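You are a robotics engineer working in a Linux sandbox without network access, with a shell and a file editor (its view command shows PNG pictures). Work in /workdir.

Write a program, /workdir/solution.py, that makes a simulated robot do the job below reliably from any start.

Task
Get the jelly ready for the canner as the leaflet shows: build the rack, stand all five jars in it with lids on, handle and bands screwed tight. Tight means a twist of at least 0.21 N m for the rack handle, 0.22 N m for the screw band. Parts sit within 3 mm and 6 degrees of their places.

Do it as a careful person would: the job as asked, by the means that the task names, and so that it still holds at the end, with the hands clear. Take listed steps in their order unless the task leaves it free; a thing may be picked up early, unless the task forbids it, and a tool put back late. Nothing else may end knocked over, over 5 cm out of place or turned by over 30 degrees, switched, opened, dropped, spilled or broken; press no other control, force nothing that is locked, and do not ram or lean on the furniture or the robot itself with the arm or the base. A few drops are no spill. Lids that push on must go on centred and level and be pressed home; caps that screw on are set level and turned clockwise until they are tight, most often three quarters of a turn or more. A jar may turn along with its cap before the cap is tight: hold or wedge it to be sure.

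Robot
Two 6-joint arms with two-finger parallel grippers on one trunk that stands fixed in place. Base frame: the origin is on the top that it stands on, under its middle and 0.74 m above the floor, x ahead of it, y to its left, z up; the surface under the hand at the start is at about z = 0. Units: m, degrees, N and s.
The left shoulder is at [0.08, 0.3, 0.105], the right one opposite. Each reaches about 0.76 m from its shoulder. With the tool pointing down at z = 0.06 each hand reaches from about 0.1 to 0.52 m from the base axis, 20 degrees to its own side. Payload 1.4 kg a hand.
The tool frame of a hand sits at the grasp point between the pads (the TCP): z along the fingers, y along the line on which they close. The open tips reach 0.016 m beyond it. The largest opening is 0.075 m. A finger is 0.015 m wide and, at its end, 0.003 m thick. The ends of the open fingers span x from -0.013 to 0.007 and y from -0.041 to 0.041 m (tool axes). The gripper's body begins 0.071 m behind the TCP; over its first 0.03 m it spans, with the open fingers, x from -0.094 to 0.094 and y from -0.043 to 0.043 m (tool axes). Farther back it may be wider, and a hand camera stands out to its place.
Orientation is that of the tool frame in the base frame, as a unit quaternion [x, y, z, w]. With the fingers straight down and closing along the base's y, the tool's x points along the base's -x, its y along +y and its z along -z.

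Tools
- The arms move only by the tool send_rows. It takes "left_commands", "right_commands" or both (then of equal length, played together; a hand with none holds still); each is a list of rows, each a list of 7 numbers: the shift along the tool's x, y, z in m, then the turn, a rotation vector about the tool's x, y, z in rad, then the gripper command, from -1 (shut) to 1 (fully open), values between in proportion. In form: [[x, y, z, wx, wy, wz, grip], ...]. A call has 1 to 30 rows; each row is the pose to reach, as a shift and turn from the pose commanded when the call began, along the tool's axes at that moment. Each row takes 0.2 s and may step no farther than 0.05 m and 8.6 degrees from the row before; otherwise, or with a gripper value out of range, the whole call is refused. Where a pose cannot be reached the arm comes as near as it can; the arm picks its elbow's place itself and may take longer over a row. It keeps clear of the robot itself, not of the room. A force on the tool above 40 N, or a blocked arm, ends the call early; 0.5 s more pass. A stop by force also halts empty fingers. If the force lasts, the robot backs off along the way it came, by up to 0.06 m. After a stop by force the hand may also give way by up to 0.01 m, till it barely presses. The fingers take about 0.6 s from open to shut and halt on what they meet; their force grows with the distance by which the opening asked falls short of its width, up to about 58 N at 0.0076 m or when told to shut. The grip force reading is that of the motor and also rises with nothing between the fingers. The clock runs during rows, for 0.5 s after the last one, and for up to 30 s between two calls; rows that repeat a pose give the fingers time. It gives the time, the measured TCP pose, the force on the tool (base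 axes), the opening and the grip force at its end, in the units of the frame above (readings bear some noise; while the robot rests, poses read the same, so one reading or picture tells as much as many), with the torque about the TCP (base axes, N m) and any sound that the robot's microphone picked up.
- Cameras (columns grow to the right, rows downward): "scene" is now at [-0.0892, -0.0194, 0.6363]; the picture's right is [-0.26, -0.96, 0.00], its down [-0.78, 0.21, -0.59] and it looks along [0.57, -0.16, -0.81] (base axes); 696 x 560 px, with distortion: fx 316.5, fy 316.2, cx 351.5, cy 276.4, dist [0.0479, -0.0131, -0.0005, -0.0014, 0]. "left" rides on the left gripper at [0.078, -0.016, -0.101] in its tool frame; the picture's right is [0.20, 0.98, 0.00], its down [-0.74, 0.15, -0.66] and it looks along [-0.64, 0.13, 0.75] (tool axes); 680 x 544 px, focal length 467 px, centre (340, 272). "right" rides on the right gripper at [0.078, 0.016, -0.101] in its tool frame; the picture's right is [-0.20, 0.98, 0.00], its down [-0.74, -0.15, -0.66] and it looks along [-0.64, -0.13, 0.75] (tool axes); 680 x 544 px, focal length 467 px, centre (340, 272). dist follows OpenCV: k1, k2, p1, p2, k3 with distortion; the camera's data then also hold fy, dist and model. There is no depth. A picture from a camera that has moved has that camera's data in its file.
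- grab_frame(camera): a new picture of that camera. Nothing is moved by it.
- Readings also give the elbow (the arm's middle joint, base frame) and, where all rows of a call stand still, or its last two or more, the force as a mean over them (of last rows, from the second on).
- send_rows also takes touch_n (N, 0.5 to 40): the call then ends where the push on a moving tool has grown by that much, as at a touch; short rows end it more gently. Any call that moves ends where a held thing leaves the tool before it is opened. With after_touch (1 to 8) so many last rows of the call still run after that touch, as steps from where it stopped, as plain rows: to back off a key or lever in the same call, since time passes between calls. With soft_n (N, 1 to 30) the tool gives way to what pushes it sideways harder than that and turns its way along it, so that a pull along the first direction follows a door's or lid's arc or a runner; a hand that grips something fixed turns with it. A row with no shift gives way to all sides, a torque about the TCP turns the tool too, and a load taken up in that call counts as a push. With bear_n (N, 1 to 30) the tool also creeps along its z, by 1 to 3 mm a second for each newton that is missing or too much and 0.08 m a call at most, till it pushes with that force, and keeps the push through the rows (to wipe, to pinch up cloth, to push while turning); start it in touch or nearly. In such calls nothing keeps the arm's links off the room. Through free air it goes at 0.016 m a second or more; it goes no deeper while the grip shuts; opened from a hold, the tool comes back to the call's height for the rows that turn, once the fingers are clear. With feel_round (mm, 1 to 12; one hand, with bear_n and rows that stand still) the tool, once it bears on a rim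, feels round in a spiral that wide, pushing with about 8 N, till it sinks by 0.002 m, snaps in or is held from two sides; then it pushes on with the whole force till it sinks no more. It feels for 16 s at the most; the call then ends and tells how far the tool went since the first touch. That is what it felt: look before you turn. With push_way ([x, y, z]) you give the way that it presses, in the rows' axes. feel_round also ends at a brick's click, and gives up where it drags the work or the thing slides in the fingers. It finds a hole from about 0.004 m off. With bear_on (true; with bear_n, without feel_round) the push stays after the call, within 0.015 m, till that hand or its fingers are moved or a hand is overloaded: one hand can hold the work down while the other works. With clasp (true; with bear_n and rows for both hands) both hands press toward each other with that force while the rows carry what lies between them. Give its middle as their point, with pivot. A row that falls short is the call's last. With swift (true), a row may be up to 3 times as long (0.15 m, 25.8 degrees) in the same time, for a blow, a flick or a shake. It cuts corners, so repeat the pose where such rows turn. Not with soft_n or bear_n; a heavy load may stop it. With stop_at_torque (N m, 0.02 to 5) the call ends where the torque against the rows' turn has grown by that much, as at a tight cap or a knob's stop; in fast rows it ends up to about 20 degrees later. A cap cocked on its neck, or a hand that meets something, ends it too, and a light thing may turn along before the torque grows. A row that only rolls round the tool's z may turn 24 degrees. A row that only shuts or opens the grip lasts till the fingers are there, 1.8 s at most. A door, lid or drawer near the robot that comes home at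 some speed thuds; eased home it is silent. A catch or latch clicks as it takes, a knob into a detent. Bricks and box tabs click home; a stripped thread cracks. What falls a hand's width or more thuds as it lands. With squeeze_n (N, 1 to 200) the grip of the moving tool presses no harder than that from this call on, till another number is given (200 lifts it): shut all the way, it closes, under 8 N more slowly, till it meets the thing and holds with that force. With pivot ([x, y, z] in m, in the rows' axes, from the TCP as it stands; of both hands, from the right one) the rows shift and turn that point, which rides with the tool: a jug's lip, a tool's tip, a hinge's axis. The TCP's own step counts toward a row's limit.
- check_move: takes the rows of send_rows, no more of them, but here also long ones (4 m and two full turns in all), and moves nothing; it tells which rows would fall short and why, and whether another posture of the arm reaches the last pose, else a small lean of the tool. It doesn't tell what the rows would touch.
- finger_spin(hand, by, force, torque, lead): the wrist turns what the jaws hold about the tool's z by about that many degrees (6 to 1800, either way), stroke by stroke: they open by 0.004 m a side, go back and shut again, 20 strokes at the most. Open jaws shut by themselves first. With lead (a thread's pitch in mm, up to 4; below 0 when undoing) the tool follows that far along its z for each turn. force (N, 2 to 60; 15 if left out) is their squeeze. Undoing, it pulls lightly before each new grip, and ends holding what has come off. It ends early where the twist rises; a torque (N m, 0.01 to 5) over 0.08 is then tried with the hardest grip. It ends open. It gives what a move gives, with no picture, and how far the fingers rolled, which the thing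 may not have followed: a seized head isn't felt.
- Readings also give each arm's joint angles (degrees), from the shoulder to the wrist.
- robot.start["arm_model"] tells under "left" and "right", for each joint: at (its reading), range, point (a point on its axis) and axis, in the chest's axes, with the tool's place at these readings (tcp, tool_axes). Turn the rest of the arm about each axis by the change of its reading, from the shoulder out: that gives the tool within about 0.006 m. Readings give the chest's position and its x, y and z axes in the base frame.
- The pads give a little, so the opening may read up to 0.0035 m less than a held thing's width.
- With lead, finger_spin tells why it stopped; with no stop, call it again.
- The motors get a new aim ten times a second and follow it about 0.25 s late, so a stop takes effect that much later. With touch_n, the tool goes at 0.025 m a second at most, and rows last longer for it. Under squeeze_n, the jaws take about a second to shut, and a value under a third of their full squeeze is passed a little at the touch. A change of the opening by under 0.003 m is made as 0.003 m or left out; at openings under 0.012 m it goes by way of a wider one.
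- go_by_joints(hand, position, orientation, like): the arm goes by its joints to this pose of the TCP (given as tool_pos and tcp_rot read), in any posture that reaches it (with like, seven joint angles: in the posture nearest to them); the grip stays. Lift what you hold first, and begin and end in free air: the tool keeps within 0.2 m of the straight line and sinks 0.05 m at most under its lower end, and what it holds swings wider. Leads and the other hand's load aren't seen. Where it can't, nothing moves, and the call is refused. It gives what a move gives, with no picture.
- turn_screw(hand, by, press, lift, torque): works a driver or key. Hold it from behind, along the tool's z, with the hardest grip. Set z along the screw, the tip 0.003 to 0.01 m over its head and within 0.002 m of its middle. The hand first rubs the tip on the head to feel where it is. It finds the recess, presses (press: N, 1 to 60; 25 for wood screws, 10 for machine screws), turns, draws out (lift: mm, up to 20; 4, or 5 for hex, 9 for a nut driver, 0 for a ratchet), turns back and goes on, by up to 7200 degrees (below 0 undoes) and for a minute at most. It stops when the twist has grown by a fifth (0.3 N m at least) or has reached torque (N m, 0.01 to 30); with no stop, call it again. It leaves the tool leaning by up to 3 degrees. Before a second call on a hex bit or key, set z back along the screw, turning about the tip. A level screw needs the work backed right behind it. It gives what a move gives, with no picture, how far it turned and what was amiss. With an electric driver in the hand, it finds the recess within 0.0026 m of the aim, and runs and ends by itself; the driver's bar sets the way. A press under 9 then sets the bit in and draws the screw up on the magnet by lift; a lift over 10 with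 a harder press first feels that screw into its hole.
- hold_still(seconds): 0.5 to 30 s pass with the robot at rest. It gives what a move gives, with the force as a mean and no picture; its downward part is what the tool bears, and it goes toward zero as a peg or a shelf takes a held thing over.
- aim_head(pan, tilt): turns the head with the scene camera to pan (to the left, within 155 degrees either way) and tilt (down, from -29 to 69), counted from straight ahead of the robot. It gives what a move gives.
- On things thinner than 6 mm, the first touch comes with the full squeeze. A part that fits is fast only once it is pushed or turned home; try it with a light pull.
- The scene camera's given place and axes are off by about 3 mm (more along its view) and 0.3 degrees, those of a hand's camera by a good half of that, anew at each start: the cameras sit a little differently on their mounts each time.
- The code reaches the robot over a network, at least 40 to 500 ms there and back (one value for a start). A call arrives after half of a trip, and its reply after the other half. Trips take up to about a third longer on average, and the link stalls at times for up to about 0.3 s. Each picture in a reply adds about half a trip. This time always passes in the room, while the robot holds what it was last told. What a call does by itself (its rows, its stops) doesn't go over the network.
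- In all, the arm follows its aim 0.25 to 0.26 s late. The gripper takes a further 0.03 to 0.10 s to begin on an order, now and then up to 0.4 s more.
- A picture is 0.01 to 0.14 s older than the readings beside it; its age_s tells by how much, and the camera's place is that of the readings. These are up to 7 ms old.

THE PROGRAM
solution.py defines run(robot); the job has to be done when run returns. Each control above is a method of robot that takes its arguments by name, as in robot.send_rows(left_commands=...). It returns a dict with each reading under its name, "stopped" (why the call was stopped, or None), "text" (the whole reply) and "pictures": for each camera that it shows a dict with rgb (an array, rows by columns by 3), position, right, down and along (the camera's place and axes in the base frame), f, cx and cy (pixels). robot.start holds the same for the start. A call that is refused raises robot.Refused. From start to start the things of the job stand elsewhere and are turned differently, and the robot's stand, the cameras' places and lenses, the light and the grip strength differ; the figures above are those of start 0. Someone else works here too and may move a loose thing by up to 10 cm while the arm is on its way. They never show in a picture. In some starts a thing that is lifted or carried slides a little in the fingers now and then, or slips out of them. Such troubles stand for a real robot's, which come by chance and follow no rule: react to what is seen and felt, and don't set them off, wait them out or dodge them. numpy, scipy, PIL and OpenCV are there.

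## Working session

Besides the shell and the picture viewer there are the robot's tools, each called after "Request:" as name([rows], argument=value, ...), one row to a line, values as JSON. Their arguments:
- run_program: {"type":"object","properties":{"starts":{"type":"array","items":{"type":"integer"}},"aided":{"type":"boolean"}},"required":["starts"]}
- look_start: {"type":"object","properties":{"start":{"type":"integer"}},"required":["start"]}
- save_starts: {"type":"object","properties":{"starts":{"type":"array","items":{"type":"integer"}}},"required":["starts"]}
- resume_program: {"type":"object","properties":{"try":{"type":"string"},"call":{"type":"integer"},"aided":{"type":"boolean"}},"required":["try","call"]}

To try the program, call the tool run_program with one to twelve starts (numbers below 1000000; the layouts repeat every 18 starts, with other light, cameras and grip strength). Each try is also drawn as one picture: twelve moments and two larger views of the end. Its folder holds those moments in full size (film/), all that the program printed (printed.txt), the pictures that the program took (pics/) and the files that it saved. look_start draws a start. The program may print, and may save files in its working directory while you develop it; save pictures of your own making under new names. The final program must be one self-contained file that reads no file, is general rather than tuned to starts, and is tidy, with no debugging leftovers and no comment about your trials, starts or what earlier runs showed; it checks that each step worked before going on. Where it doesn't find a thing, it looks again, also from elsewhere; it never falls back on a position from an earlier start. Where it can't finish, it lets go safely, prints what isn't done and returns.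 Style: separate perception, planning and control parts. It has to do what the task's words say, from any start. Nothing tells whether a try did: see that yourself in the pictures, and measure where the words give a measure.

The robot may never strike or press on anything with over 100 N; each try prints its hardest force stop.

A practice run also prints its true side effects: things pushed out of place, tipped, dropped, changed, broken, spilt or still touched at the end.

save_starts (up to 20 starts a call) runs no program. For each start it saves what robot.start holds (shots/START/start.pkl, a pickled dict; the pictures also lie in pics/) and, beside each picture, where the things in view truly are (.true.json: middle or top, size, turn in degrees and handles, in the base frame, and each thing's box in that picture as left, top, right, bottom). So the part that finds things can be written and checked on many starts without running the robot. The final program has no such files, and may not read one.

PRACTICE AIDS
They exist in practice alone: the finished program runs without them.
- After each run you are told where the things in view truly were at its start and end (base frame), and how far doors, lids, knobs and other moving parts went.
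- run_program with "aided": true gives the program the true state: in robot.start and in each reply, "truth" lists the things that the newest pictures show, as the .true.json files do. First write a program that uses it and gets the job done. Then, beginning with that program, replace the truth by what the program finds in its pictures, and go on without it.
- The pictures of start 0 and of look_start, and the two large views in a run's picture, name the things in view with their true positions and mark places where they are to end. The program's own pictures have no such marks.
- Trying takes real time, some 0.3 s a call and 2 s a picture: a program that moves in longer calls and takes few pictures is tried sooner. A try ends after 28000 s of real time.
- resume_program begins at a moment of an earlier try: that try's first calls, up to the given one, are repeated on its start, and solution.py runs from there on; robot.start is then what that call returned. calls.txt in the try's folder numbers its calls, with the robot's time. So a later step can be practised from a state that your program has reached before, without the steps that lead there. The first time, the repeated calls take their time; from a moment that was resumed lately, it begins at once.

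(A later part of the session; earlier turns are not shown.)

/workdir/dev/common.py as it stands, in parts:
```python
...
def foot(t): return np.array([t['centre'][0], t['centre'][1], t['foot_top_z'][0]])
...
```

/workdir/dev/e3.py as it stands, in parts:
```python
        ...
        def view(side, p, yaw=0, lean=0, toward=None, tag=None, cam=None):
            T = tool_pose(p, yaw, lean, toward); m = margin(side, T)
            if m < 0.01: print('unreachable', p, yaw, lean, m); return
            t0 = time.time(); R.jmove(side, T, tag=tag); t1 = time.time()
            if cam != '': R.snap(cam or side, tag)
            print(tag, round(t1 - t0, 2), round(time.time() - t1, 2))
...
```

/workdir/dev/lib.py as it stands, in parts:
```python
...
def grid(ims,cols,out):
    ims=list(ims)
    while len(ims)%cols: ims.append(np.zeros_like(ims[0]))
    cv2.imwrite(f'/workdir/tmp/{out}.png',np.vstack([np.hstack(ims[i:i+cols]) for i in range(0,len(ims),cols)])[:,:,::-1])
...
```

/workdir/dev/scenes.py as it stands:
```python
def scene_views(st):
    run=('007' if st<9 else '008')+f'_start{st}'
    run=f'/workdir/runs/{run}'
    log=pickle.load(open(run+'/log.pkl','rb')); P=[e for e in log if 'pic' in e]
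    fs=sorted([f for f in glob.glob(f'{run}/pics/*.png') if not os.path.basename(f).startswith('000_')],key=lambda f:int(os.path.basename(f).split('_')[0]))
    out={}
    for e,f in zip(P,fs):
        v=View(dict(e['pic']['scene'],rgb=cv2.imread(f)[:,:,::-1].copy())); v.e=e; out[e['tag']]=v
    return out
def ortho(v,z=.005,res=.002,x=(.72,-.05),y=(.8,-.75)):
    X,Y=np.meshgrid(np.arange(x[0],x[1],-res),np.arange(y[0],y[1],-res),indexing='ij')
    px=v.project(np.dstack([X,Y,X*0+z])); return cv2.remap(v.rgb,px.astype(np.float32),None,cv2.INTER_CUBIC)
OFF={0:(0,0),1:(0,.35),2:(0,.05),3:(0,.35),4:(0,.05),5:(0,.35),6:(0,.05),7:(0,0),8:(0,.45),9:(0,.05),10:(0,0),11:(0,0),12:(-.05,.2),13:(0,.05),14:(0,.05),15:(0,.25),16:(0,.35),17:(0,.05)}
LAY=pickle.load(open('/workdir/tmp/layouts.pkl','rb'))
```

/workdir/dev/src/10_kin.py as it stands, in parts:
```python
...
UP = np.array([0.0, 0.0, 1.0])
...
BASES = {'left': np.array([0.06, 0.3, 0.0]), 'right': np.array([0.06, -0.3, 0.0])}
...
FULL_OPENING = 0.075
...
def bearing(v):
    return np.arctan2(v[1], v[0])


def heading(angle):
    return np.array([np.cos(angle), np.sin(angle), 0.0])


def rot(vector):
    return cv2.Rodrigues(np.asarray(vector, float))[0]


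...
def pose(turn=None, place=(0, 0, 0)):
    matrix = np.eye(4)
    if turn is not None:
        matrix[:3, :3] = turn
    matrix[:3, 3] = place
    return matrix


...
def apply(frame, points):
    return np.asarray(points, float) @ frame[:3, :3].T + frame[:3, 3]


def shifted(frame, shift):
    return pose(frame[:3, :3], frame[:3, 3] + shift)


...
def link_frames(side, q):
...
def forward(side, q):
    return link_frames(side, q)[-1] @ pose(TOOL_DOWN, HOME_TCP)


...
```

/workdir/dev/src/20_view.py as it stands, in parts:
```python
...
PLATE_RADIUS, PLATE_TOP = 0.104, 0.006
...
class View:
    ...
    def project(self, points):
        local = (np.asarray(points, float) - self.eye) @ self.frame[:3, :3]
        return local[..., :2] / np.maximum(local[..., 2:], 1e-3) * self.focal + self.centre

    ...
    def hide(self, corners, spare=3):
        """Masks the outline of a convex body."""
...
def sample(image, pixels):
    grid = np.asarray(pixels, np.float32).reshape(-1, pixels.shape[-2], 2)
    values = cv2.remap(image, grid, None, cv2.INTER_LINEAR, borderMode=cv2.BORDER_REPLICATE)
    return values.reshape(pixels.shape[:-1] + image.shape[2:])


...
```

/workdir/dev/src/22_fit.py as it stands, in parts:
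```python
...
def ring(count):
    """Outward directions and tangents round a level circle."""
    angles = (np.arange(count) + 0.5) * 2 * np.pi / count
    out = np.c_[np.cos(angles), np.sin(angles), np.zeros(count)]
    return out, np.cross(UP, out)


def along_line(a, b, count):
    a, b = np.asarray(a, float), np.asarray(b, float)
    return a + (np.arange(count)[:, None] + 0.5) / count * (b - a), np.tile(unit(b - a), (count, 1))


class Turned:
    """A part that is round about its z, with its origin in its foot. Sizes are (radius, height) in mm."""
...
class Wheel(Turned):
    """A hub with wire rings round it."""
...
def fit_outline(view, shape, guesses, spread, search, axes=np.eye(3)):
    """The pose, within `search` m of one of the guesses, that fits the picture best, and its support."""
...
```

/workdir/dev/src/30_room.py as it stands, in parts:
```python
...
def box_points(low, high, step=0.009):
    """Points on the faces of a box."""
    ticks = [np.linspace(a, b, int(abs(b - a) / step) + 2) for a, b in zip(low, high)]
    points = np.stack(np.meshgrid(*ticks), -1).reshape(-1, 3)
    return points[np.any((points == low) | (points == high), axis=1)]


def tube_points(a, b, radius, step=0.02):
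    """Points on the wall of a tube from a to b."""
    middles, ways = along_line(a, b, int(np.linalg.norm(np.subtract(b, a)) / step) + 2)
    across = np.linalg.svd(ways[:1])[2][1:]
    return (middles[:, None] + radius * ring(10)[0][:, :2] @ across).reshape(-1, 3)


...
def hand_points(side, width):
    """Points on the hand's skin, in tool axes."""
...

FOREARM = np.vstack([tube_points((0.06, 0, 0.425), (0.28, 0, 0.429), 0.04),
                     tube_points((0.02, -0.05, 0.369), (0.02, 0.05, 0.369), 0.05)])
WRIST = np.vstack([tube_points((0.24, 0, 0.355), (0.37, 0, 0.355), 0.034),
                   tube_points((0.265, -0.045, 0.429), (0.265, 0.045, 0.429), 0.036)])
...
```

View /workdir/tmp/out.png

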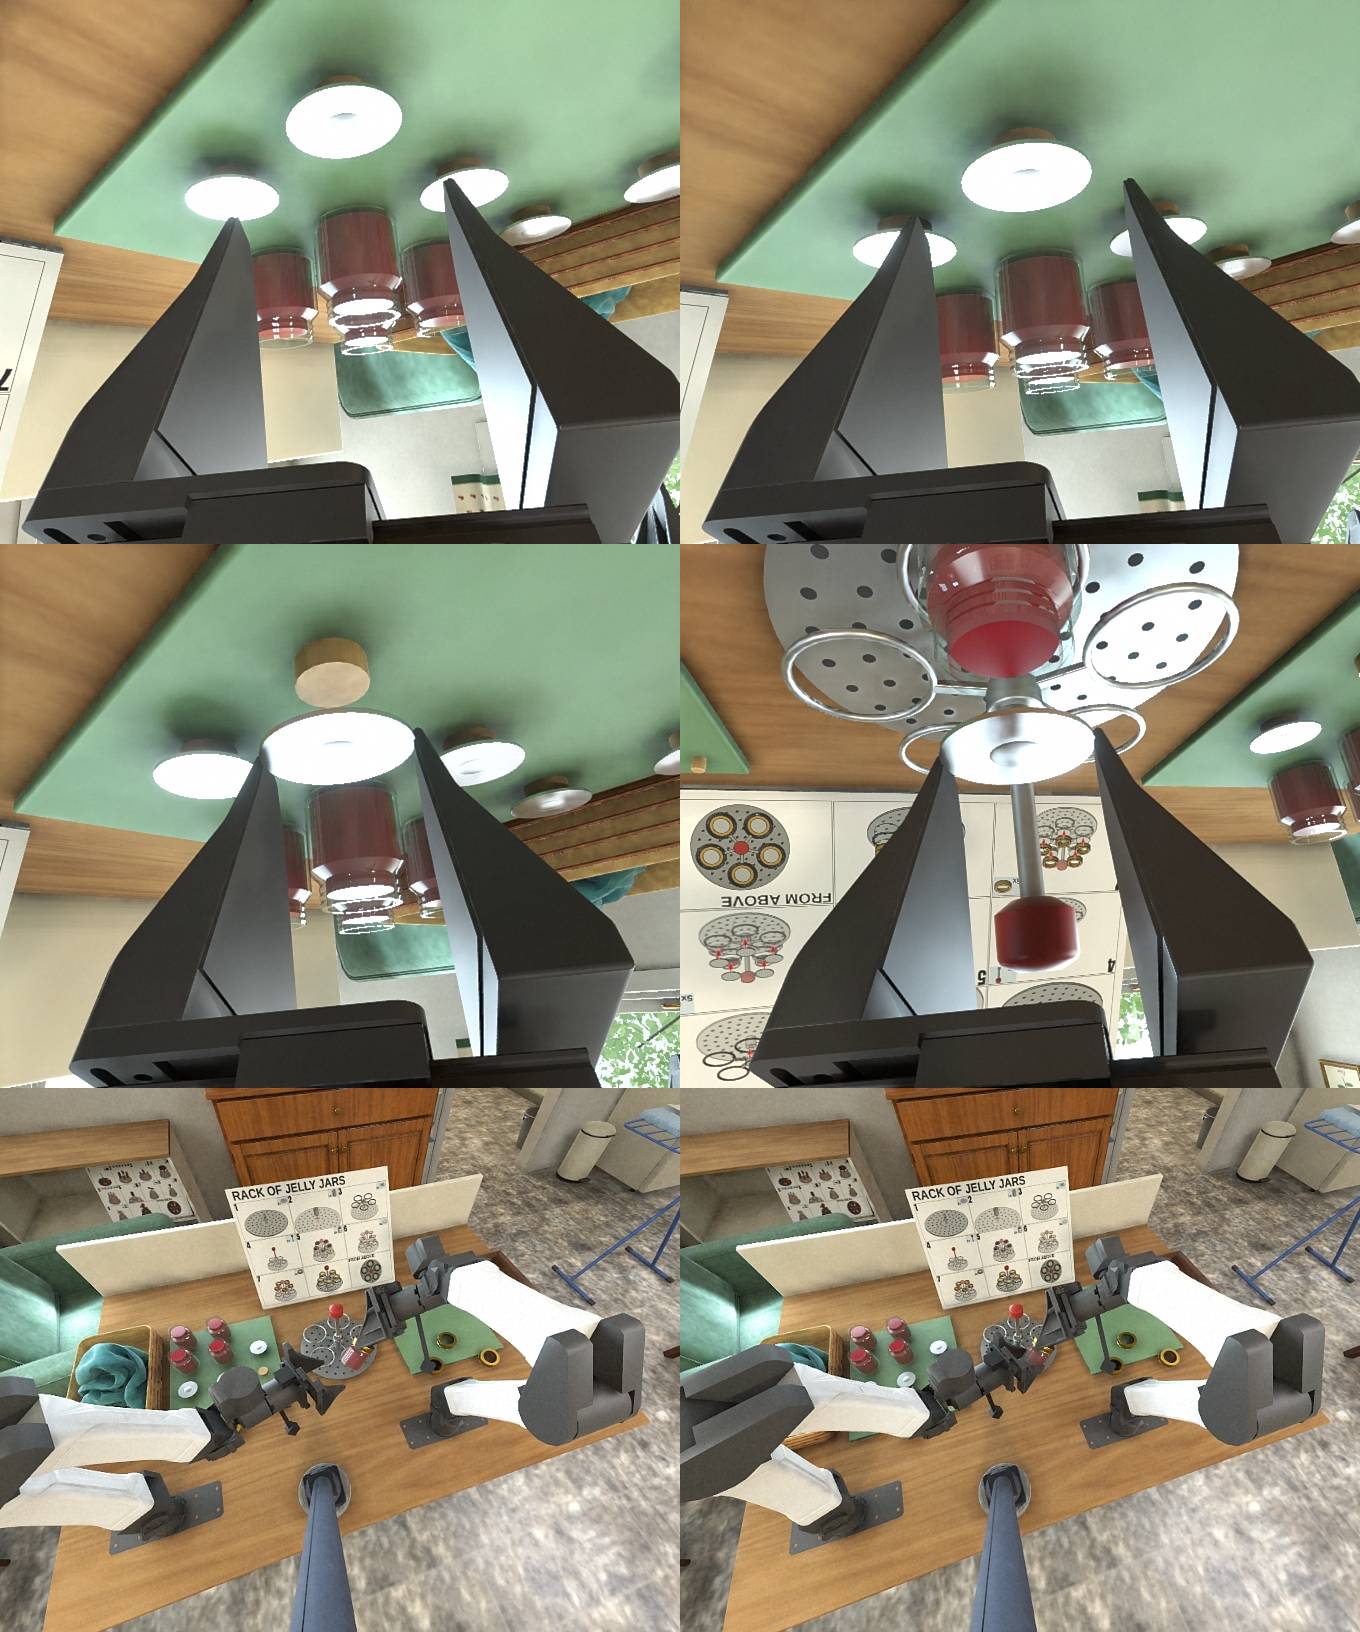

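```bash
cd /workdir/dev; cat > src/23_parts.py <<'E'
# ---------------------------------------------------------------------------
# The parts
# ---------------------------------------------------------------------------

@dataclass(eq=False)
class Kind:
    """What is known of a sort of part. Heights count from its foot."""

    name: str
    shape: Turned
    hull: list              # cylinders (radius, from, to) that enclose it
    marks: list             # spots (colour, point, size) by which it shows from afar
    rests: list             # poses in which it may lie on a level top
    seat: float             # height of its foot in the finished rack
    count: int = 1
    folds: int = 36         # turns about its z that leave it the same
    grip_height: float = 0.0
    grip_width: float = 0.0
    grip_depth: float = 0.008    # how far beyond the TCP the gripped spot lies
    squeeze: float = 25
    weight: float = 0.1


def lying(middle, height, headings):
    """Poses on the side, with the point `middle` of the axis over the origin at that height."""
    return [pose(rot(UP * np.radians(angle)) @ rot((0, np.pi / 2, 0)), height * UP) @ pose(place=-middle * UP)
            for angle in headings]


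RINGS = [0.0658 * heading(0.4 * np.pi * k) for k in range(5)]
STUD_TOP, PUCK_TOP, BAND_ON_JAR = 0.053, 0.017, 0.0513
JAR_BODY = [(0, 3.4), (23.2, 3.4), (23.2, 40.6), (17.45, 47.7)]
JAR_RIMS = [(23.2, 3.4), (23.2, 40.6), (26, 2.2)]
JAR_WALLS = [[(23.2, 3.4), (23.2, 40.6)], [(26, 1), (26, 40.6)], [(23.2, 40.6), (17.45, 47.7)]]
LIDDED_JAR = Turned(JAR_BODY + [(17.45, 62), (22, 62), (22, 63.3), (0, 63.3)],
                    JAR_RIMS + [(22, 62), (22, 63.3), (8, 63.3)], JAR_WALLS)
PLATE = Turned([(0, 0), (30, 0), (30, 6), (0, 6)], [(104, 6)])

SPACER = Kind(
    'spacer', Turned([(4.35, 0), (10, 0), (10, 26), (4.35, 26)],
                     [(9.3, 26), (5.05, 26), (10, 0.75), (5.05, 0)], [[(10, 1), (10, 25)]]),
    hull=[(0.01, 0, 0.026)], marks=[('steel', z * UP, 0.005) for z in (0.007, 0.019)],
    rests=[pose()] + lying(0.013, 0.01, range(0, 180, 30)), seat=0.006,
    grip_height=0.019, grip_width=0.02, squeeze=20)
DIVIDER = Kind(
    'divider', Wheel(([(4.6, 0), (13, 0), (13, 14), (4.6, 14)], [(12.3, 14), (4.6, 14)], [[(13, 3), (13, 13)]]),
                     [middle + 0.0019 * UP for middle in RINGS], 0.02945, 0.0016),
    hull=[(0.097, 0, 0.0035), (0.013, 0, 0.014)],
    marks=[('steel', middle + 0.0295 * out, 0.002) for middle in RINGS for out in ring(8)[0]],
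    rests=[pose(rot(UP * np.radians(angle))) for angle in range(0, 72, 4)], seat=0.032, folds=5,
    grip_height=0.009, grip_width=0.025, grip_depth=0.0115, squeeze=40, weight=0.5)
HANDLE = Kind(
    'handle', Turned([(0, 0), (8.15, 0), (8.15, 10), (4.95, 14), (4.95, 86.3), (11, 86.3), (15.8, 90.4),
                      (15.8, 107.6), (11, 111.7), (0, 111.7)], [(8.15, 0), (15.8, 90.4), (15.8, 107.6), (11, 111.7)],
                     [[(8.15, 0), (8.15, 10)], [(4.95, 14), (4.95, 86.3)], [(15.8, 90.4), (15.8, 107.6)]]),
    hull=[(0.008, 0, 0.086), (0.016, 0.086, 0.112)],
    marks=[('knob', 0.099 * UP, 0.008)] * 2 + [('steel', z * UP, 0.003) for z in np.arange(0.005, 0.08, 0.014)],
    rests=[pose()] + lying(0.099, 0.014, range(0, 360, 6)), seat=0.046,
    grip_height=0.099, grip_width=0.0316, grip_depth=0.005, squeeze=40, weight=0.5)
JAR = Kind(
    'jar', Turned(JAR_BODY + [(17.45, 53.6), (0, 53.6)], JAR_RIMS + [(17.45, 53.6), (20.8, 61), (17.6, 61)], JAR_WALLS),
    hull=[(0.026, 0, 0.047), (0.022, 0.047, 0.062)], marks=[('jelly', z * UP, 0.012) for z in (0.01, 0.025)],
    rests=[pose()], seat=0.006, count=5, grip_height=0.055, grip_width=0.042, weight=1.3)
LID = Kind(
    'lid', Turned([(0, 0), (22, 0), (22, 1.3), (0, 1.3)], [(22, 1.3), (22, 0), (8, 1.3)]),
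    hull=[(0.022, 0, 0.002)], marks=[('steel', np.zeros(3), 0.012)],
    rests=[pose(place=0.011 * UP)], seat=0.068, count=5,
    grip_height=0.0005, grip_width=0.044, grip_depth=0.0115, squeeze=8)
BAND = Kind(
    'band', Turned([(22.4, 0), (24.6, 0), (24.5, 12.8), (23.85, 13.5), (17.1, 13.5), (17.1, 12.5), (22.4, 12.5)],
                   [(23.85, 13.5), (17.1, 13.5), (24.6, 0.1), (24.25, 2.35), (22.4, 0)], [[(24.55, 3), (24.55, 12)]]),
    hull=[(0.0246, 0, 0.0135)], marks=[('gold', 0.021 * out + 0.012 * UP, 0.004) for out in ring(10)[0]],
    rests=[pose()], seat=0.062, count=5, grip_height=0.008, grip_width=0.0495, grip_depth=0.009)
KINDS = (SPACER, DIVIDER, HANDLE, JAR, LID, BAND)    # in the leaflet's order


def hull_points(kind, frame):
    return apply(frame, np.vstack([ring(int(8 + 500 * radius))[0] * radius + z * UP for radius, low, high in kind.hull
                                   for z in np.linspace(low, high, int((high - low) / 0.012) + 2)]))


E
cat > src/24_survey.py <<'E'
# ---------------------------------------------------------------------------
# Perception: the table as the head camera shows it
# ---------------------------------------------------------------------------

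# Log ratios of red and of blue to green, counted from those of the table's wood.
COLOURS = {'wood': (0.02, 0), 'mat': (-0.51, 0.16), 'steel': (-0.29, 0.36), 'jelly': (0.18, 0.3),
           'knob': (0.72, 0.28), 'gold': (-0.14, -0.25), 'cloth': (-0.8, 0.45)}
MAT_TOP = 0.008
MAT_CORNERS = np.array([(-0.15, -0.136, 0), (0.15, -0.136, 0), (0.15, 0.136, 0), (-0.15, 0.136, 0)])
LEAFLET_WIDTH, LEAFLET_SLOPE = 0.42, 1.75


class Mat:
    """The outline of a mat's top."""

    middle = np.zeros(3)

    @staticmethod
    def outline(eye):
        return tuple(map(np.vstack, zip(*(along_line(MAT_CORNERS[k - 1], MAT_CORNERS[k], 40) for k in range(4)))))


class Overview:
    """A picture from the head, redrawn as plans of the table: one for each colour and height."""

    CELL = 0.0025
    GRID = np.stack(np.meshgrid(np.arange(-0.06, 0.72, CELL), np.arange(-0.85, 0.85, CELL), [0.0], indexing='ij'),
                    -1)[:, :, 0]

    def __init__(self, view):
        self.view = view
        tones = np.log(cv2.GaussianBlur(view.rgb.astype(np.float32), (0, 0), 0.6) + 4)
        chroma = tones[..., [0, 2]] - tones[..., 1:2]
        ahead = sample(chroma, view.project(self.GRID[50:220:4, 240:440:4]))
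        chroma -= np.median(ahead[(ahead[..., 0] > 0.15) & (ahead[..., 1] < -0.15)], 0)
        likeness = np.array([np.exp(-np.sum((chroma - c) ** 2, -1) / 0.03) for c in COLOURS.values()], np.float32)
        self.shares = dict(zip(COLOURS, likeness / (likeness.sum(0) + 1e-3)))
        self.pixels = cache(lambda height: view.project(self.GRID + height * UP))

    def plan(self, colour, height):
        """How much of a colour shows at each spot of that height."""
        return sample(self.shares[colour] * (self.view.hidden == 0), self.pixels(round(height, 3)))

    def patch(self, colour, height, length, width, ahead=0.0):
        """A colour's mean share in a rectangle round each spot, or round a spot that lies farther ahead."""
        mean = cv2.blur(self.plan(colour, height), (round(width / self.CELL), round(length / self.CELL)))
        return np.roll(mean, -round(ahead / self.CELL), 0)

    def peaks(self, score, apart, count):
        """The cells of the highest scores that are not too near each other."""
        size = 2 * round(apart / self.CELL) + 1
        cells = np.argwhere((score == cv2.dilate(score, np.ones((size, size), np.uint8))) & (score > 0.01))
        return [tuple(cell) for cell in cells[np.argsort(-score[tuple(cells.T)])[:count]]]

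    def find_mats(self):
        score = self.patch('mat', MAT_TOP, 0.3, 0.27) - 1.2 * self.patch('mat', MAT_TOP, 0.36, 0.33)
        fits = [fit_outline(self.view, Mat, [pose(place=self.GRID[cell] + MAT_TOP * UP)],
                            (0.02, 0.02, 1e-4, 1e-4, 1e-4, 0.05), 0.03) for cell in self.peaks(score, 0.2, 2)]
        return [frame for frame, fit in fits if fit > 0.35]

    def find_leaflet(self):
        """The middle of the leaflet's lower edge, or None."""
        sheet, before = (self.patch('steel', 0, 0.04, LEAFLET_WIDTH, ahead) for ahead in (0.02, -0.02))
        score = sheet - before - 0.5 * self.patch('steel', 0, 0.04, LEAFLET_WIDTH + 0.1, 0.02)
        return next((self.GRID[cell] for cell in self.peaks(score[:-20], 0.1, 1) if score[cell] > 0.25), None)

    def find_plate(self):
        score = self.patch('steel', PLATE_TOP, 0.17, 0.17) - 1.3 * self.patch('steel', PLATE_TOP, 0.27, 0.27)
        fits = [fit_outline(self.view, PLATE, [pose(place=self.GRID[cell])], (0.02, 0.02, 1e-4, 1e-4, 1e-4, 1e-4), 0.03)
                for cell in self.peaks(score, 0.08, 3)]
        frame, fit = max(fits, key=lambda found: found[1], default=(None, 0))
        return frame[:3, 3] if fit > 0.4 else None

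    def candidates(self, kind, zone, count):
        """Poses within the zone at which a kind's marks show best, each with how well they do."""
        @cache
        def contrast(colour, height, size):
            plan = self.plan(colour, height)
            near, far = (cv2.GaussianBlur(plan, (0, 0), sigma / self.CELL) for sigma in (0.7 * size, 2.5 * size))
            return near - far

        scores = np.zeros((len(kind.rests), *zone.shape), np.float32)
        for score, rest in zip(scores, kind.rests):
            for colour, point, size in kind.marks:
                x, y, z = apply(rest, point)
                score += np.roll(contrast(colour, round(z + MAT_TOP / 2, 3), size),
                                 (-round(x / self.CELL), -round(y / self.CELL)), (0, 1)) / len(kind.marks)
        best = scores.max(0) * zone
        return [(shifted(kind.rests[scores[:, row, column].argmax()], self.GRID[row, column]), best[row, column])
                for row, column in self.peaks(best, 0.03, count)]


def hide_robot(view, arms):
    """Masks the mast, the arms and the plates that they stand on."""
    view.hide(tube_points((0, 0, 0), (0, 0, 0.05), 0.06))
    for arm in arms:
        view.hide(BASES[arm.side] + box_points((-0.04, -0.105, 0), (0.04, 0.105, 0.01), 1))
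        for link, points in zip(link_frames(arm.side, arm.q), (COLUMN, UPPER_ARM, FOREARM, WRIST)):
            view.hide(apply(link, points))
        view.hide(apply(arm.tool, hand_points(arm.side, FULL_OPENING)))


E
python3 - <<'E'
import re
p='/workdir/dev/src/30_room.py'; s=open(p).read()
s=s.replace("FOREARM = np.vstack([","COLUMN = tube_points((0, 0, 0), (0, 0, 0.14), 0.055)\nUPPER_ARM = tube_points((0.02, 0, 0.09), (0.02, 0, 0.39), 0.05)\nFOREARM = np.vstack([")
open(p,'w').write(s)
E
cat > /workdir/dev/sv1.py <<'E'
exec(open('/workdir/dev/lib.py').read()); exec(open('/workdir/dev/scenes.py').read())
import time, types
def fake_arms(deg): 
    out=[]
    for s,sg in (('left',1),('right',-1)):
        q=np.radians([sg*deg,10,-15,-15,0,0]); out.append(types.SimpleNamespace(side=s,q=q,tool=forward(s,q)))
    return out
if __name__=='__main__':
  ims=[]
  for st in range(18):
    v=scene_views(st)['park']; hide_robot(v,fake_arms(114.6)); t0=time.time(); o=Overview(v); off=np.r_[OFF[st],0]
    mats=o.find_mats(); lf=o.find_leaflet(); pl=o.find_plate()
    T=[t for t in LAY[st] if 'plate' in t['name']][0]
    print(st,'mats',[(((m[:3,3]-off)[:2]*1e3).round().tolist(),round(np.degrees(bearing(m[:3,0])),1)) for m in sorted(mats,key=lambda m:m[1,3])],'leaf',None if lf is None else ((lf-off)[:2]*1e3).round(),'plate',None if pl is None else ((pl-T['centre'])[:2]*1e3).round(),round(time.time()-t0,2))
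    ys=[m[1,3] for m in mats]; zone=(o.GRID[...,1]>min(ys)-.26)&(o.GRID[...,1]<max(ys)+.26)
    zone&=~((o.GRID[...,0]>lf[0])&(abs(o.GRID[...,1]-lf[1])<.28))
    v.hide(apply(pose(place=pl),ring(20)[0]*.104+.006*UP),1)
    for kind,nm in ((DIVIDER,'divider'),(HANDLE,'handle'),(JAR,'jelly'),(LID,'lid'),(BAND,'band'),(SPACER,'spacer')):
        t0=time.time(); C=o.candidates(kind,zone,kind.count+2); t1=time.time(); s=''
        Ts=[t for t in LAY[st] if nm in t['name']]; out=[]
        for F,sc in C:
            F=shifted(F,.004*UP)
            F2,fit=fit_outline(v,kind.shape,[F],np.array([.006,.006,.003,.05,.05,.1]),.006)
            c=apply(F2,(0,0,kind.hull[-1][2]/2)); d=min(np.linalg.norm(c[:2]-t['centre'][:2]) for t in Ts)
            s+=' %.2f/%.2f%s'%(sc,fit,'*%d'%(d*1e3) if d<.025 else '?'); out.append(F2)
        for F in out[:kind.count]: 
            v.hide(hull_points(kind,F) if kind is not DIVIDER else apply(F,ring(8)[0]*.016+.007*UP),1)
        print('    %-8s'%kind.name,s,'  %.2f %.2f'%(t1-t0,time.time()-t1))
    im=v.rgb.copy(); im[v.hidden>0]//=2; ims.append(im[100:420])
  grid(ims[:8],2,'out')
E
cd /workdir; python3 dev/sv1.py
```

```text
0 mats [([361.0, -476.0], np.float64(0.2)), ([361.0, 114.0], np.float64(0.0))] leaf [ 548. -200.] plate [ 1. -4.] 0.2
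    divider   0.11/0.55*11 0.07/0.20? 0.07/0.27?   0.09 0.05
    handle    0.45/0.24? 0.34/0.70*11 0.32/0.47?   0.18 0.05
    jar       0.60/0.53*6 0.59/0.51*5 0.59/0.58*4 0.51/0.50*5 0.47/0.51*5 0.24/0.27? 0.18/0.19?   0.03 0.12
    lid       0.64/0.86*4 0.63/0.87*4 0.63/0.88*5 0.63/0.89*3 0.60/0.88*4 0.56/0.39? 0.53/0.45?   0.01 0.06
    band      0.37/0.55*7 0.37/0.67*7 0.36/0.72*2 0.35/0.74*3 0.09/0.31? 0.06/0.32? 0.04/0.30?   0.01 0.10
    spacer    0.54/0.39*11 0.53/0.35? 0.51/0.35?   0.02 0.04
1 mats [([364.0, -476.0], np.float64(-0.4)), ([366.0, 114.0], np.float64(0.1))] leaf [ 548. -225.] plate [ 5. -2.] 0.16
    divider   0.11/0.56*1 0.07/0.31? 0.06/0.31?   0.08 0.06
    handle    0.42/0.05? 0.39/0.66*2 0.29/0.38?   0.18 0.04
    jar       0.57/0.56*8 0.56/0.61*8 0.54/0.57*12 0.51/0.54*12 0.50/0.36? 0.47/0.51*7 0.23/0.19?   0.02 0.12
    lid       0.61/0.80*8 0.61/0.78*8 0.59/0.76*9 0.58/0.85*9 0.58/0.81*9 0.57/0.50? 0.41/0.39?   0.02 0.06
    band      0.37/0.70? 0.33/0.71? 0.32/0.78*2 0.25/0.61*7 0.23/0.54*5 0.08/0.28? 0.07/0.30?   0.01 0.09
    spacer    0.54/0.49*11 0.51/0.55? 0.45/0.27?   0.02 0.03
2 mats [([352.0, -463.0], np.float64(0.2)), ([361.0, 114.0], np.float64(0.3))] leaf [ 540. -220.] plate [2. 2.] 0.17
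    divider   0.09/0.50*5 0.07/0.24? 0.06/0.29?   0.08 0.06
    handle    0.42/0.52? 0.40/0.72*5 0.35/0.11?   0.18 0.04
    jar       0.62/0.59*4 0.59/0.56*3 0.59/0.58*3 0.58/0.37? 0.53/0.55*11 0.20/0.24? 0.14/0.18?   0.03 0.13
    lid       0.64/0.88*4 0.63/0.88*5 0.62/0.86*5 0.62/0.87*4 0.61/0.88*4 0.55/0.21? 0.44/0.49?   0.02 0.06
    band      0.38/0.67? 0.36/0.65*4 0.34/0.78*0 0.33/0.66? 0.08/0.33? 0.06/0.00? 0.03/0.34?   0.01 0.08
    spacer    0.59/0.23? 0.45/0.43*6 0.35/0.44?   0.03 0.03
3 mats [([359.0, -478.0], np.float64(-0.2)), ([361.0, 111.0], np.float64(-0.3))] leaf [ 535. -180.] plate [ 0. -5.] 0.2
    divider   0.12/0.60*6 0.07/0.25? 0.06/0.30?   0.09 0.05
    handle    0.41/0.58? 0.39/0.70*3 0.31/0.22?   0.19 0.05
    jar       0.62/0.60*4 0.56/0.61*3 0.54/0.30? 0.51/0.28? 0.51/0.42? 0.27/0.34? 0.14/0.18?   0.03 0.13
    lid       0.64/0.78*3 0.64/0.83*4 0.62/0.78*3 0.61/0.80*4 0.59/0.59? 0.58/0.79*4 0.51/0.31?   0.02 0.06
    band      0.36/0.66*5 0.35/0.75*3 0.33/0.70*4 0.11/0.73*6 0.06/0.16? 0.05/0.30? 0.05/0.35?   0.01 0.09
    spacer    0.58/0.18? 0.41/0.32? 0.39/0.21?   0.02 0.03
4 mats [([357.0, -474.0], np.float64(-0.6)), ([364.0, 90.0], np.float64(1.6))] leaf [ 543. -185.] plate [-1. -3.] 0.17
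    divider   0.08/0.49*5 0.06/0.27? 0.06/0.24?   0.08 0.05
    handle    0.38/0.14? 0.36/0.77*3 0.32/0.53?   0.18 0.05
    jar       0.63/0.59*3 0.63/0.53*2 0.61/0.51*2 0.57/0.56*2 0.54/0.54*2 0.28/0.26? 0.19/0.19?   0.03 0.11
    lid       0.64/0.81*3 0.64/0.82*2 0.63/0.85*2 0.63/0.82*2 0.61/0.85*2 0.52/0.36? 0.38/0.37?   0.01 0.06
    band      0.35/0.82*4 0.34/0.59*3 0.30/0.73*3 0.23/0.52? 0.07/0.27? 0.04/0.27? 0.04/0.32?   0.01 0.08
    spacer    0.50/0.44*4 0.49/0.47? 0.46/0.24?   0.02 0.04
5 mats [([359.0, -478.0], np.float64(-0.2)), ([360.0, 112.0], np.float64(-0.0))] leaf [ 545. -188.] plate [-1. -4.] 0.17
    divider   0.13/0.47*5 0.06/0.32? 0.06/0.32?   0.09 0.05
    handle    0.42/0.67*4 0.32/0.22? 0.27/0.37?   0.17 0.05
    jar       0.60/0.49*2 0.58/0.62*5 0.57/0.63*3 0.57/0.61*3 0.55/0.27? 0.19/0.17? 0.16/0.29?   0.03 0.13
    lid       0.62/0.68*3 0.57/0.79*3 0.56/0.79*3 0.56/0.75*3 0.55/0.74*3 0.54/0.22? 0.41/0.31?   0.02 0.06
    band      0.40/0.73*4 0.36/0.76? 0.36/0.83? 0.25/0.60*3 0.06/0.30? 0.06/0.25? 0.05/0.16?   0.01 0.08
    spacer    0.58/0.19? 0.50/0.40*7 0.38/0.27?   0.02 0.03
6 mats [([354.0, -472.0], np.float64(-0.3)), ([357.0, 117.0], np.float64(-0.3))] leaf [ 540. -183.] plate [-4.  1.] 0.2
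    divider   0.16/0.56*6 0.07/0.31? 0.07/0.30?   0.09 0.05
    handle    0.44/0.22? 0.40/0.70*3 0.27/0.45?   0.17 0.05
    jar       0.64/0.60*3 0.64/0.56*4 0.62/0.52*1 0.54/0.33? 0.53/0.51*3 0.51/0.34? 0.47/0.39*12   0.03 0.12
    lid       0.65/0.84*4 0.65/0.89*3 0.65/0.84*4 0.64/0.87*2 0.64/0.87*2 0.61/0.42? 0.49/0.24?   0.02 0.06
    band      0.42/0.80*2 0.41/0.61? 0.39/0.80*5 0.38/0.62? 0.07/0.32? 0.07/0.31? 0.05/0.31?   0.02 0.09
    spacer    0.51/0.27? 0.50/0.24? 0.50/0.27*11   0.02 0.03
7 mats [([367.0, -480.0], np.float64(0.7)), ([366.0, 115.0], np.float64(-0.0))] leaf [ 555. -188.] plate [ 6. -3.] 0.18
    divider   0.11/0.52*7 0.06/0.16? 0.06/0.28?   0.08 0.06
    handle    0.43/0.49? 0.42/0.71*16 0.35/0.14?   0.17 0.05
    jar       0.64/0.57*11 0.61/0.54*12 0.59/0.58*3 0.53/0.52*15 0.52/0.31? 0.50/0.46*1 0.21/0.20?   0.03 0.12
    lid       0.64/0.84*9 0.64/0.85*10 0.63/0.85*11 0.61/0.84*10 0.60/0.84*12 0.56/0.21? 0.41/0.39?   0.02 0.07
    band      0.38/0.67? 0.37/0.77*7 0.37/0.86*3 0.05/0.33? 0.03/0.31? 0.02/0.20? 0.02/0.20?   0.01 0.09
    spacer    0.59/0.20? 0.48/0.45? 0.47/0.50*19   0.02 0.03
8 mats [([371.0, -482.0], np.float64(2.3)), ([368.0, 118.0], np.float64(0.0))] leaf [ 553. -178.] plate [7. 1.] 0.18
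    divider   0.11/0.57*6 0.07/0.37? 0.06/0.37?   0.08 0.04
    handle    0.42/0.55? 0.41/0.68*11 0.29/0.40?   0.16 0.04
    jar       0.55/0.47*1 0.55/0.56*10 0.52/0.63*19 0.47/0.61*17 0.44/0.56*21 0.17/0.25? 0.15/0.19?   0.02 0.10
    lid       0.60/0.75*12 0.59/0.24? 0.59/0.78*12 0.55/0.78*12 0.53/0.78*13 0.41/0.39? 0.37/0.39?   0.02 0.06
    band      0.41/0.73? 0.36/0.53*15 0.33/0.77? 0.22/0.63*8 0.05/0.35? 0.04/0.22? 0.03/0.24?   0.01 0.09
    spacer    0.43/0.32? 0.42/0.30? 0.42/0.48*16   0.02 0.03
9 mats [([361.0, -477.0], np.float64(0.2)), ([360.0, 117.0], np.float64(0.2))] leaf [ 538. -203.] plate [ 1. -1.] 0.19
    divider   0.09/0.50*4 0.08/0.25? 0.07/0.15?   0.08 0.05
    handle    0.43/0.16? 0.36/0.64*6 0.32/0.41?   0.13 0.05
    jar       0.64/0.52*4 0.61/0.58*6 0.61/0.50*4 0.56/0.36? 0.55/0.46*2 0.18/0.18? 0.15/0.16?   0.03 0.14
    lid       0.64/0.87*5 0.64/0.84*5 0.63/0.85*4 0.63/0.85*5 0.63/0.85*5 0.60/0.53? 0.58/0.45?   0.01 0.07
    band      0.40/0.72*5 0.38/0.81*2 0.37/0.74*0 0.29/0.59? 0.06/0.29? 0.05/0.31? 0.04/0.31?   0.01 0.08
    spacer    0.50/0.27? 0.49/0.47*2 0.47/0.46?   0.02 0.03
10 mats [([368.0, -476.0], np.float64(0.2)), ([362.0, 115.0], np.float64(0.2))] leaf [ 553. -198.] plate [ 5. -3.] 0.19
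    divider   0.10/0.58*12 0.07/0.21? 0.07/0.31?   0.08 0.05
    handle    0.36/0.14? 0.36/0.66*3 0.31/0.49?   0.12 0.05
    jar       0.64/0.52*5 0.62/0.52*5 0.61/0.51*7 0.60/0.52*8 0.54/0.46*7 0.27/0.21? 0.18/0.22?   0.03 0.13
    lid       0.66/0.84*6 0.64/0.86*7 0.64/0.84*4 0.64/0.73*6 0.62/0.85*6 0.58/0.44? 0.50/0.29?   0.01 0.06
    band      0.35/0.63*3 0.34/0.64*2 0.31/0.48*10 0.30/0.49? 0.07/0.25? 0.06/0.31? 0.05/0.21?   0.01 0.09
    spacer    0.56/0.49*15 0.52/0.32? 0.47/0.34?   0.02 0.03
11 mats [([356.0, -473.0], np.float64(-0.3)), ([358.0, 112.0], np.float64(0.0))] leaf [ 543. -200.] plate [-1. -3.] 0.15
    divider   0.10/0.54*3 0.07/0.20? 0.06/0.25?   0.08 0.05
    handle    0.43/0.71*6 0.30/0.14? 0.29/0.38?   0.13 0.05
    jar       0.64/0.62*2 0.61/0.62*3 0.58/0.56*3 0.55/0.31? 0.54/0.64*2 0.53/0.37? 0.19/0.13?   0.03 0.12
    lid       0.66/0.87*3 0.66/0.85*2 0.64/0.85*3 0.64/0.82*3 0.64/0.88*3 0.43/0.41? 0.41/0.38?   0.01 0.06
    band      0.40/0.75*1 0.36/0.63*3 0.35/0.75*4 0.20/0.63? 0.06/0.33? 0.04/0.20? 0.04/0.39?   0.01 0.11
    spacer    0.57/0.47*9 0.47/0.20? 0.35/0.27?   0.02 0.03
12 mats [([352.0, -474.0], np.float64(-0.4)), ([358.0, 111.0], np.float64(-0.0))] leaf [ 535. -155.] plate [-3. -0.] 0.16
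    divider   0.10/0.53*6 0.06/0.32? 0.06/0.27?   0.08 0.05
    handle    0.33/0.65*7 0.30/0.58? 0.28/0.46?   0.13 0.05
    jar       0.63/0.46*4 0.63/0.54*0 0.56/0.51*2 0.56/0.62*3 0.41/0.47*8 0.19/0.13? 0.14/0.27?   0.03 0.14
    lid       0.66/0.82*2 0.64/0.80*1 0.64/0.78*0 0.64/0.79*1 0.63/0.80*2 0.40/0.37? 0.34/0.19?   0.01 0.06
    band      0.42/0.69? 0.36/0.71*0 0.35/0.71*5 0.32/0.62*0 0.25/0.55? 0.05/0.38? 0.03/0.27?   0.01 0.09
    spacer    0.47/0.38*0 0.37/0.47? 0.33/0.23?   0.02 0.03
13 mats [([360.0, -475.0], np.float64(-0.3)), ([362.0, 115.0], np.float64(-0.3))] leaf [ 545. -205.] plate [ 1. -2.] 0.17
    divider   0.09/0.57*6 0.06/0.25? 0.06/0.24?   0.08 0.05
    handle    0.38/0.16? 0.34/0.67*6 0.30/0.46?   0.13 0.05
    jar       0.63/0.56*5 0.61/0.54*5 0.59/0.55*5 0.56/0.54*6 0.50/0.33? 0.30/0.26? 0.21/0.30?   0.03 0.13
    lid       0.63/0.86*5 0.62/0.81*5 0.60/0.85*6 0.60/0.83*6 0.60/0.85*5 0.53/0.36? 0.38/0.37?   0.01 0.07
    band      0.34/0.62*1 0.33/0.56*4 0.32/0.81*1 0.29/0.61? 0.23/0.65? 0.06/0.29? 0.06/0.32?   0.01 0.09
    spacer    0.54/0.45*10 0.49/0.34? 0.41/0.37?   0.02 0.03
14 mats [([363.0, -477.0], np.float64(-0.0)), ([362.0, 111.0], np.float64(0.1))] leaf [ 548. -200.] plate [ 3. -2.] 0.2
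    divider   0.08/0.56*7 0.06/0.27? 0.06/0.19?   0.08 0.05
    handle    0.45/0.17? 0.43/0.53? 0.42/0.69*8   0.14 0.06
    jar       0.62/0.54*4 0.61/0.54*4 0.61/0.53*4 0.55/0.58*5 0.50/0.32? 0.45/0.43*10 0.20/0.18?   0.03 0.12
    lid       0.62/0.89*4 0.61/0.87*5 0.61/0.88*5 0.58/0.85*6 0.58/0.81*6 0.48/0.32? 0.46/0.28?   0.01 0.06
    band      0.37/0.57? 0.35/0.62*5 0.35/0.68*3 0.29/0.62? 0.21/0.54? 0.06/0.38? 0.04/0.29?   0.01 0.09
    spacer    0.53/0.60*13 0.49/0.37? 0.33/0.11?   0.02 0.04
15 mats [([357.0, -475.0], np.float64(-0.1)), ([361.0, 138.0], np.float64(0.1))] leaf [ 540. -185.] plate [-2. -5.] 0.18
    divider   0.12/0.56*7 0.06/0.32? 0.06/0.23?   0.09 0.05
    handle    0.42/0.60? 0.42/0.72*4 0.40/0.19?   0.13 0.04
    jar       0.59/0.58*5 0.57/0.61*3 0.56/0.42*10 0.56/0.36? 0.49/0.59*4 0.16/0.31? 0.16/0.18?   0.03 0.14
    lid       0.58/0.78*4 0.55/0.75*4 0.55/0.73*6 0.54/0.82*5 0.54/0.75*4 0.41/0.42? 0.38/0.30?   0.01 0.06
    band      0.41/0.57? 0.35/0.61? 0.32/0.60*5 0.32/0.46*2 0.19/0.50? 0.07/0.34? 0.06/0.23?   0.01 0.09
    spacer    0.56/0.15? 0.53/0.40*8 0.38/0.11?   0.02 0.04
16 mats [([359.0, -475.0], np.float64(-0.3)), ([363.0, 118.0], np.float64(-0.2))] leaf [ 548. -183.] plate [ 0. -0.] 0.17
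    divider   0.13/0.56*4 0.06/0.23? 0.06/0.25?   0.09 0.05
    handle    0.39/0.62*0 0.38/0.12? 0.31/0.36?   0.18 0.04
    jar       0.58/0.47*5 0.55/0.55*9 0.53/0.54*9 0.48/0.55*15 0.46/0.27? 0.18/0.29? 0.11/0.33?   0.03 0.16
    lid       0.63/0.80*9 0.61/0.63*10 0.61/0.75*8 0.61/0.80*7 0.61/0.79*10 0.55/0.38? 0.47/0.20?   0.01 0.06
    band      0.38/0.62? 0.34/0.68*2 0.31/0.65? 0.29/0.59*4 0.06/0.35? 0.04/0.32? 0.03/0.29?   0.02 0.10
    spacer    0.65/0.18? 0.54/0.62*2 0.35/0.26?   0.02 0.03
17 mats [([348.0, -464.0], np.float64(-1.6)), ([352.0, 134.0], np.float64(-0.3))] leaf [ 530. -155.] plate [-9.  3.] 0.18
    divider   0.12/0.55*16 0.07/0.29? 0.07/0.24?   0.08 0.05
    handle    0.40/0.14? 0.40/0.74? 0.29/0.33?   0.14 0.05
    jar       0.63/0.59*6 0.62/0.55*6 0.60/0.52*5 0.55/0.34? 0.55/0.50*7 0.20/0.22? 0.15/0.23?   0.03 0.12
    lid       0.65/0.85*5 0.65/0.85*5 0.65/0.86*6 0.64/0.85*5 0.63/0.87*5 0.54/0.31? 0.52/0.43?   0.01 0.07
    band      0.39/0.77*9 0.37/0.77*9 0.29/0.82? 0.16/0.68*11 0.13/0.60? 0.09/0.15? 0.06/0.32?   0.01 0.09
    spacer    0.52/0.19? 0.51/0.36? 0.51/0.46*5   0.02 0.03
```

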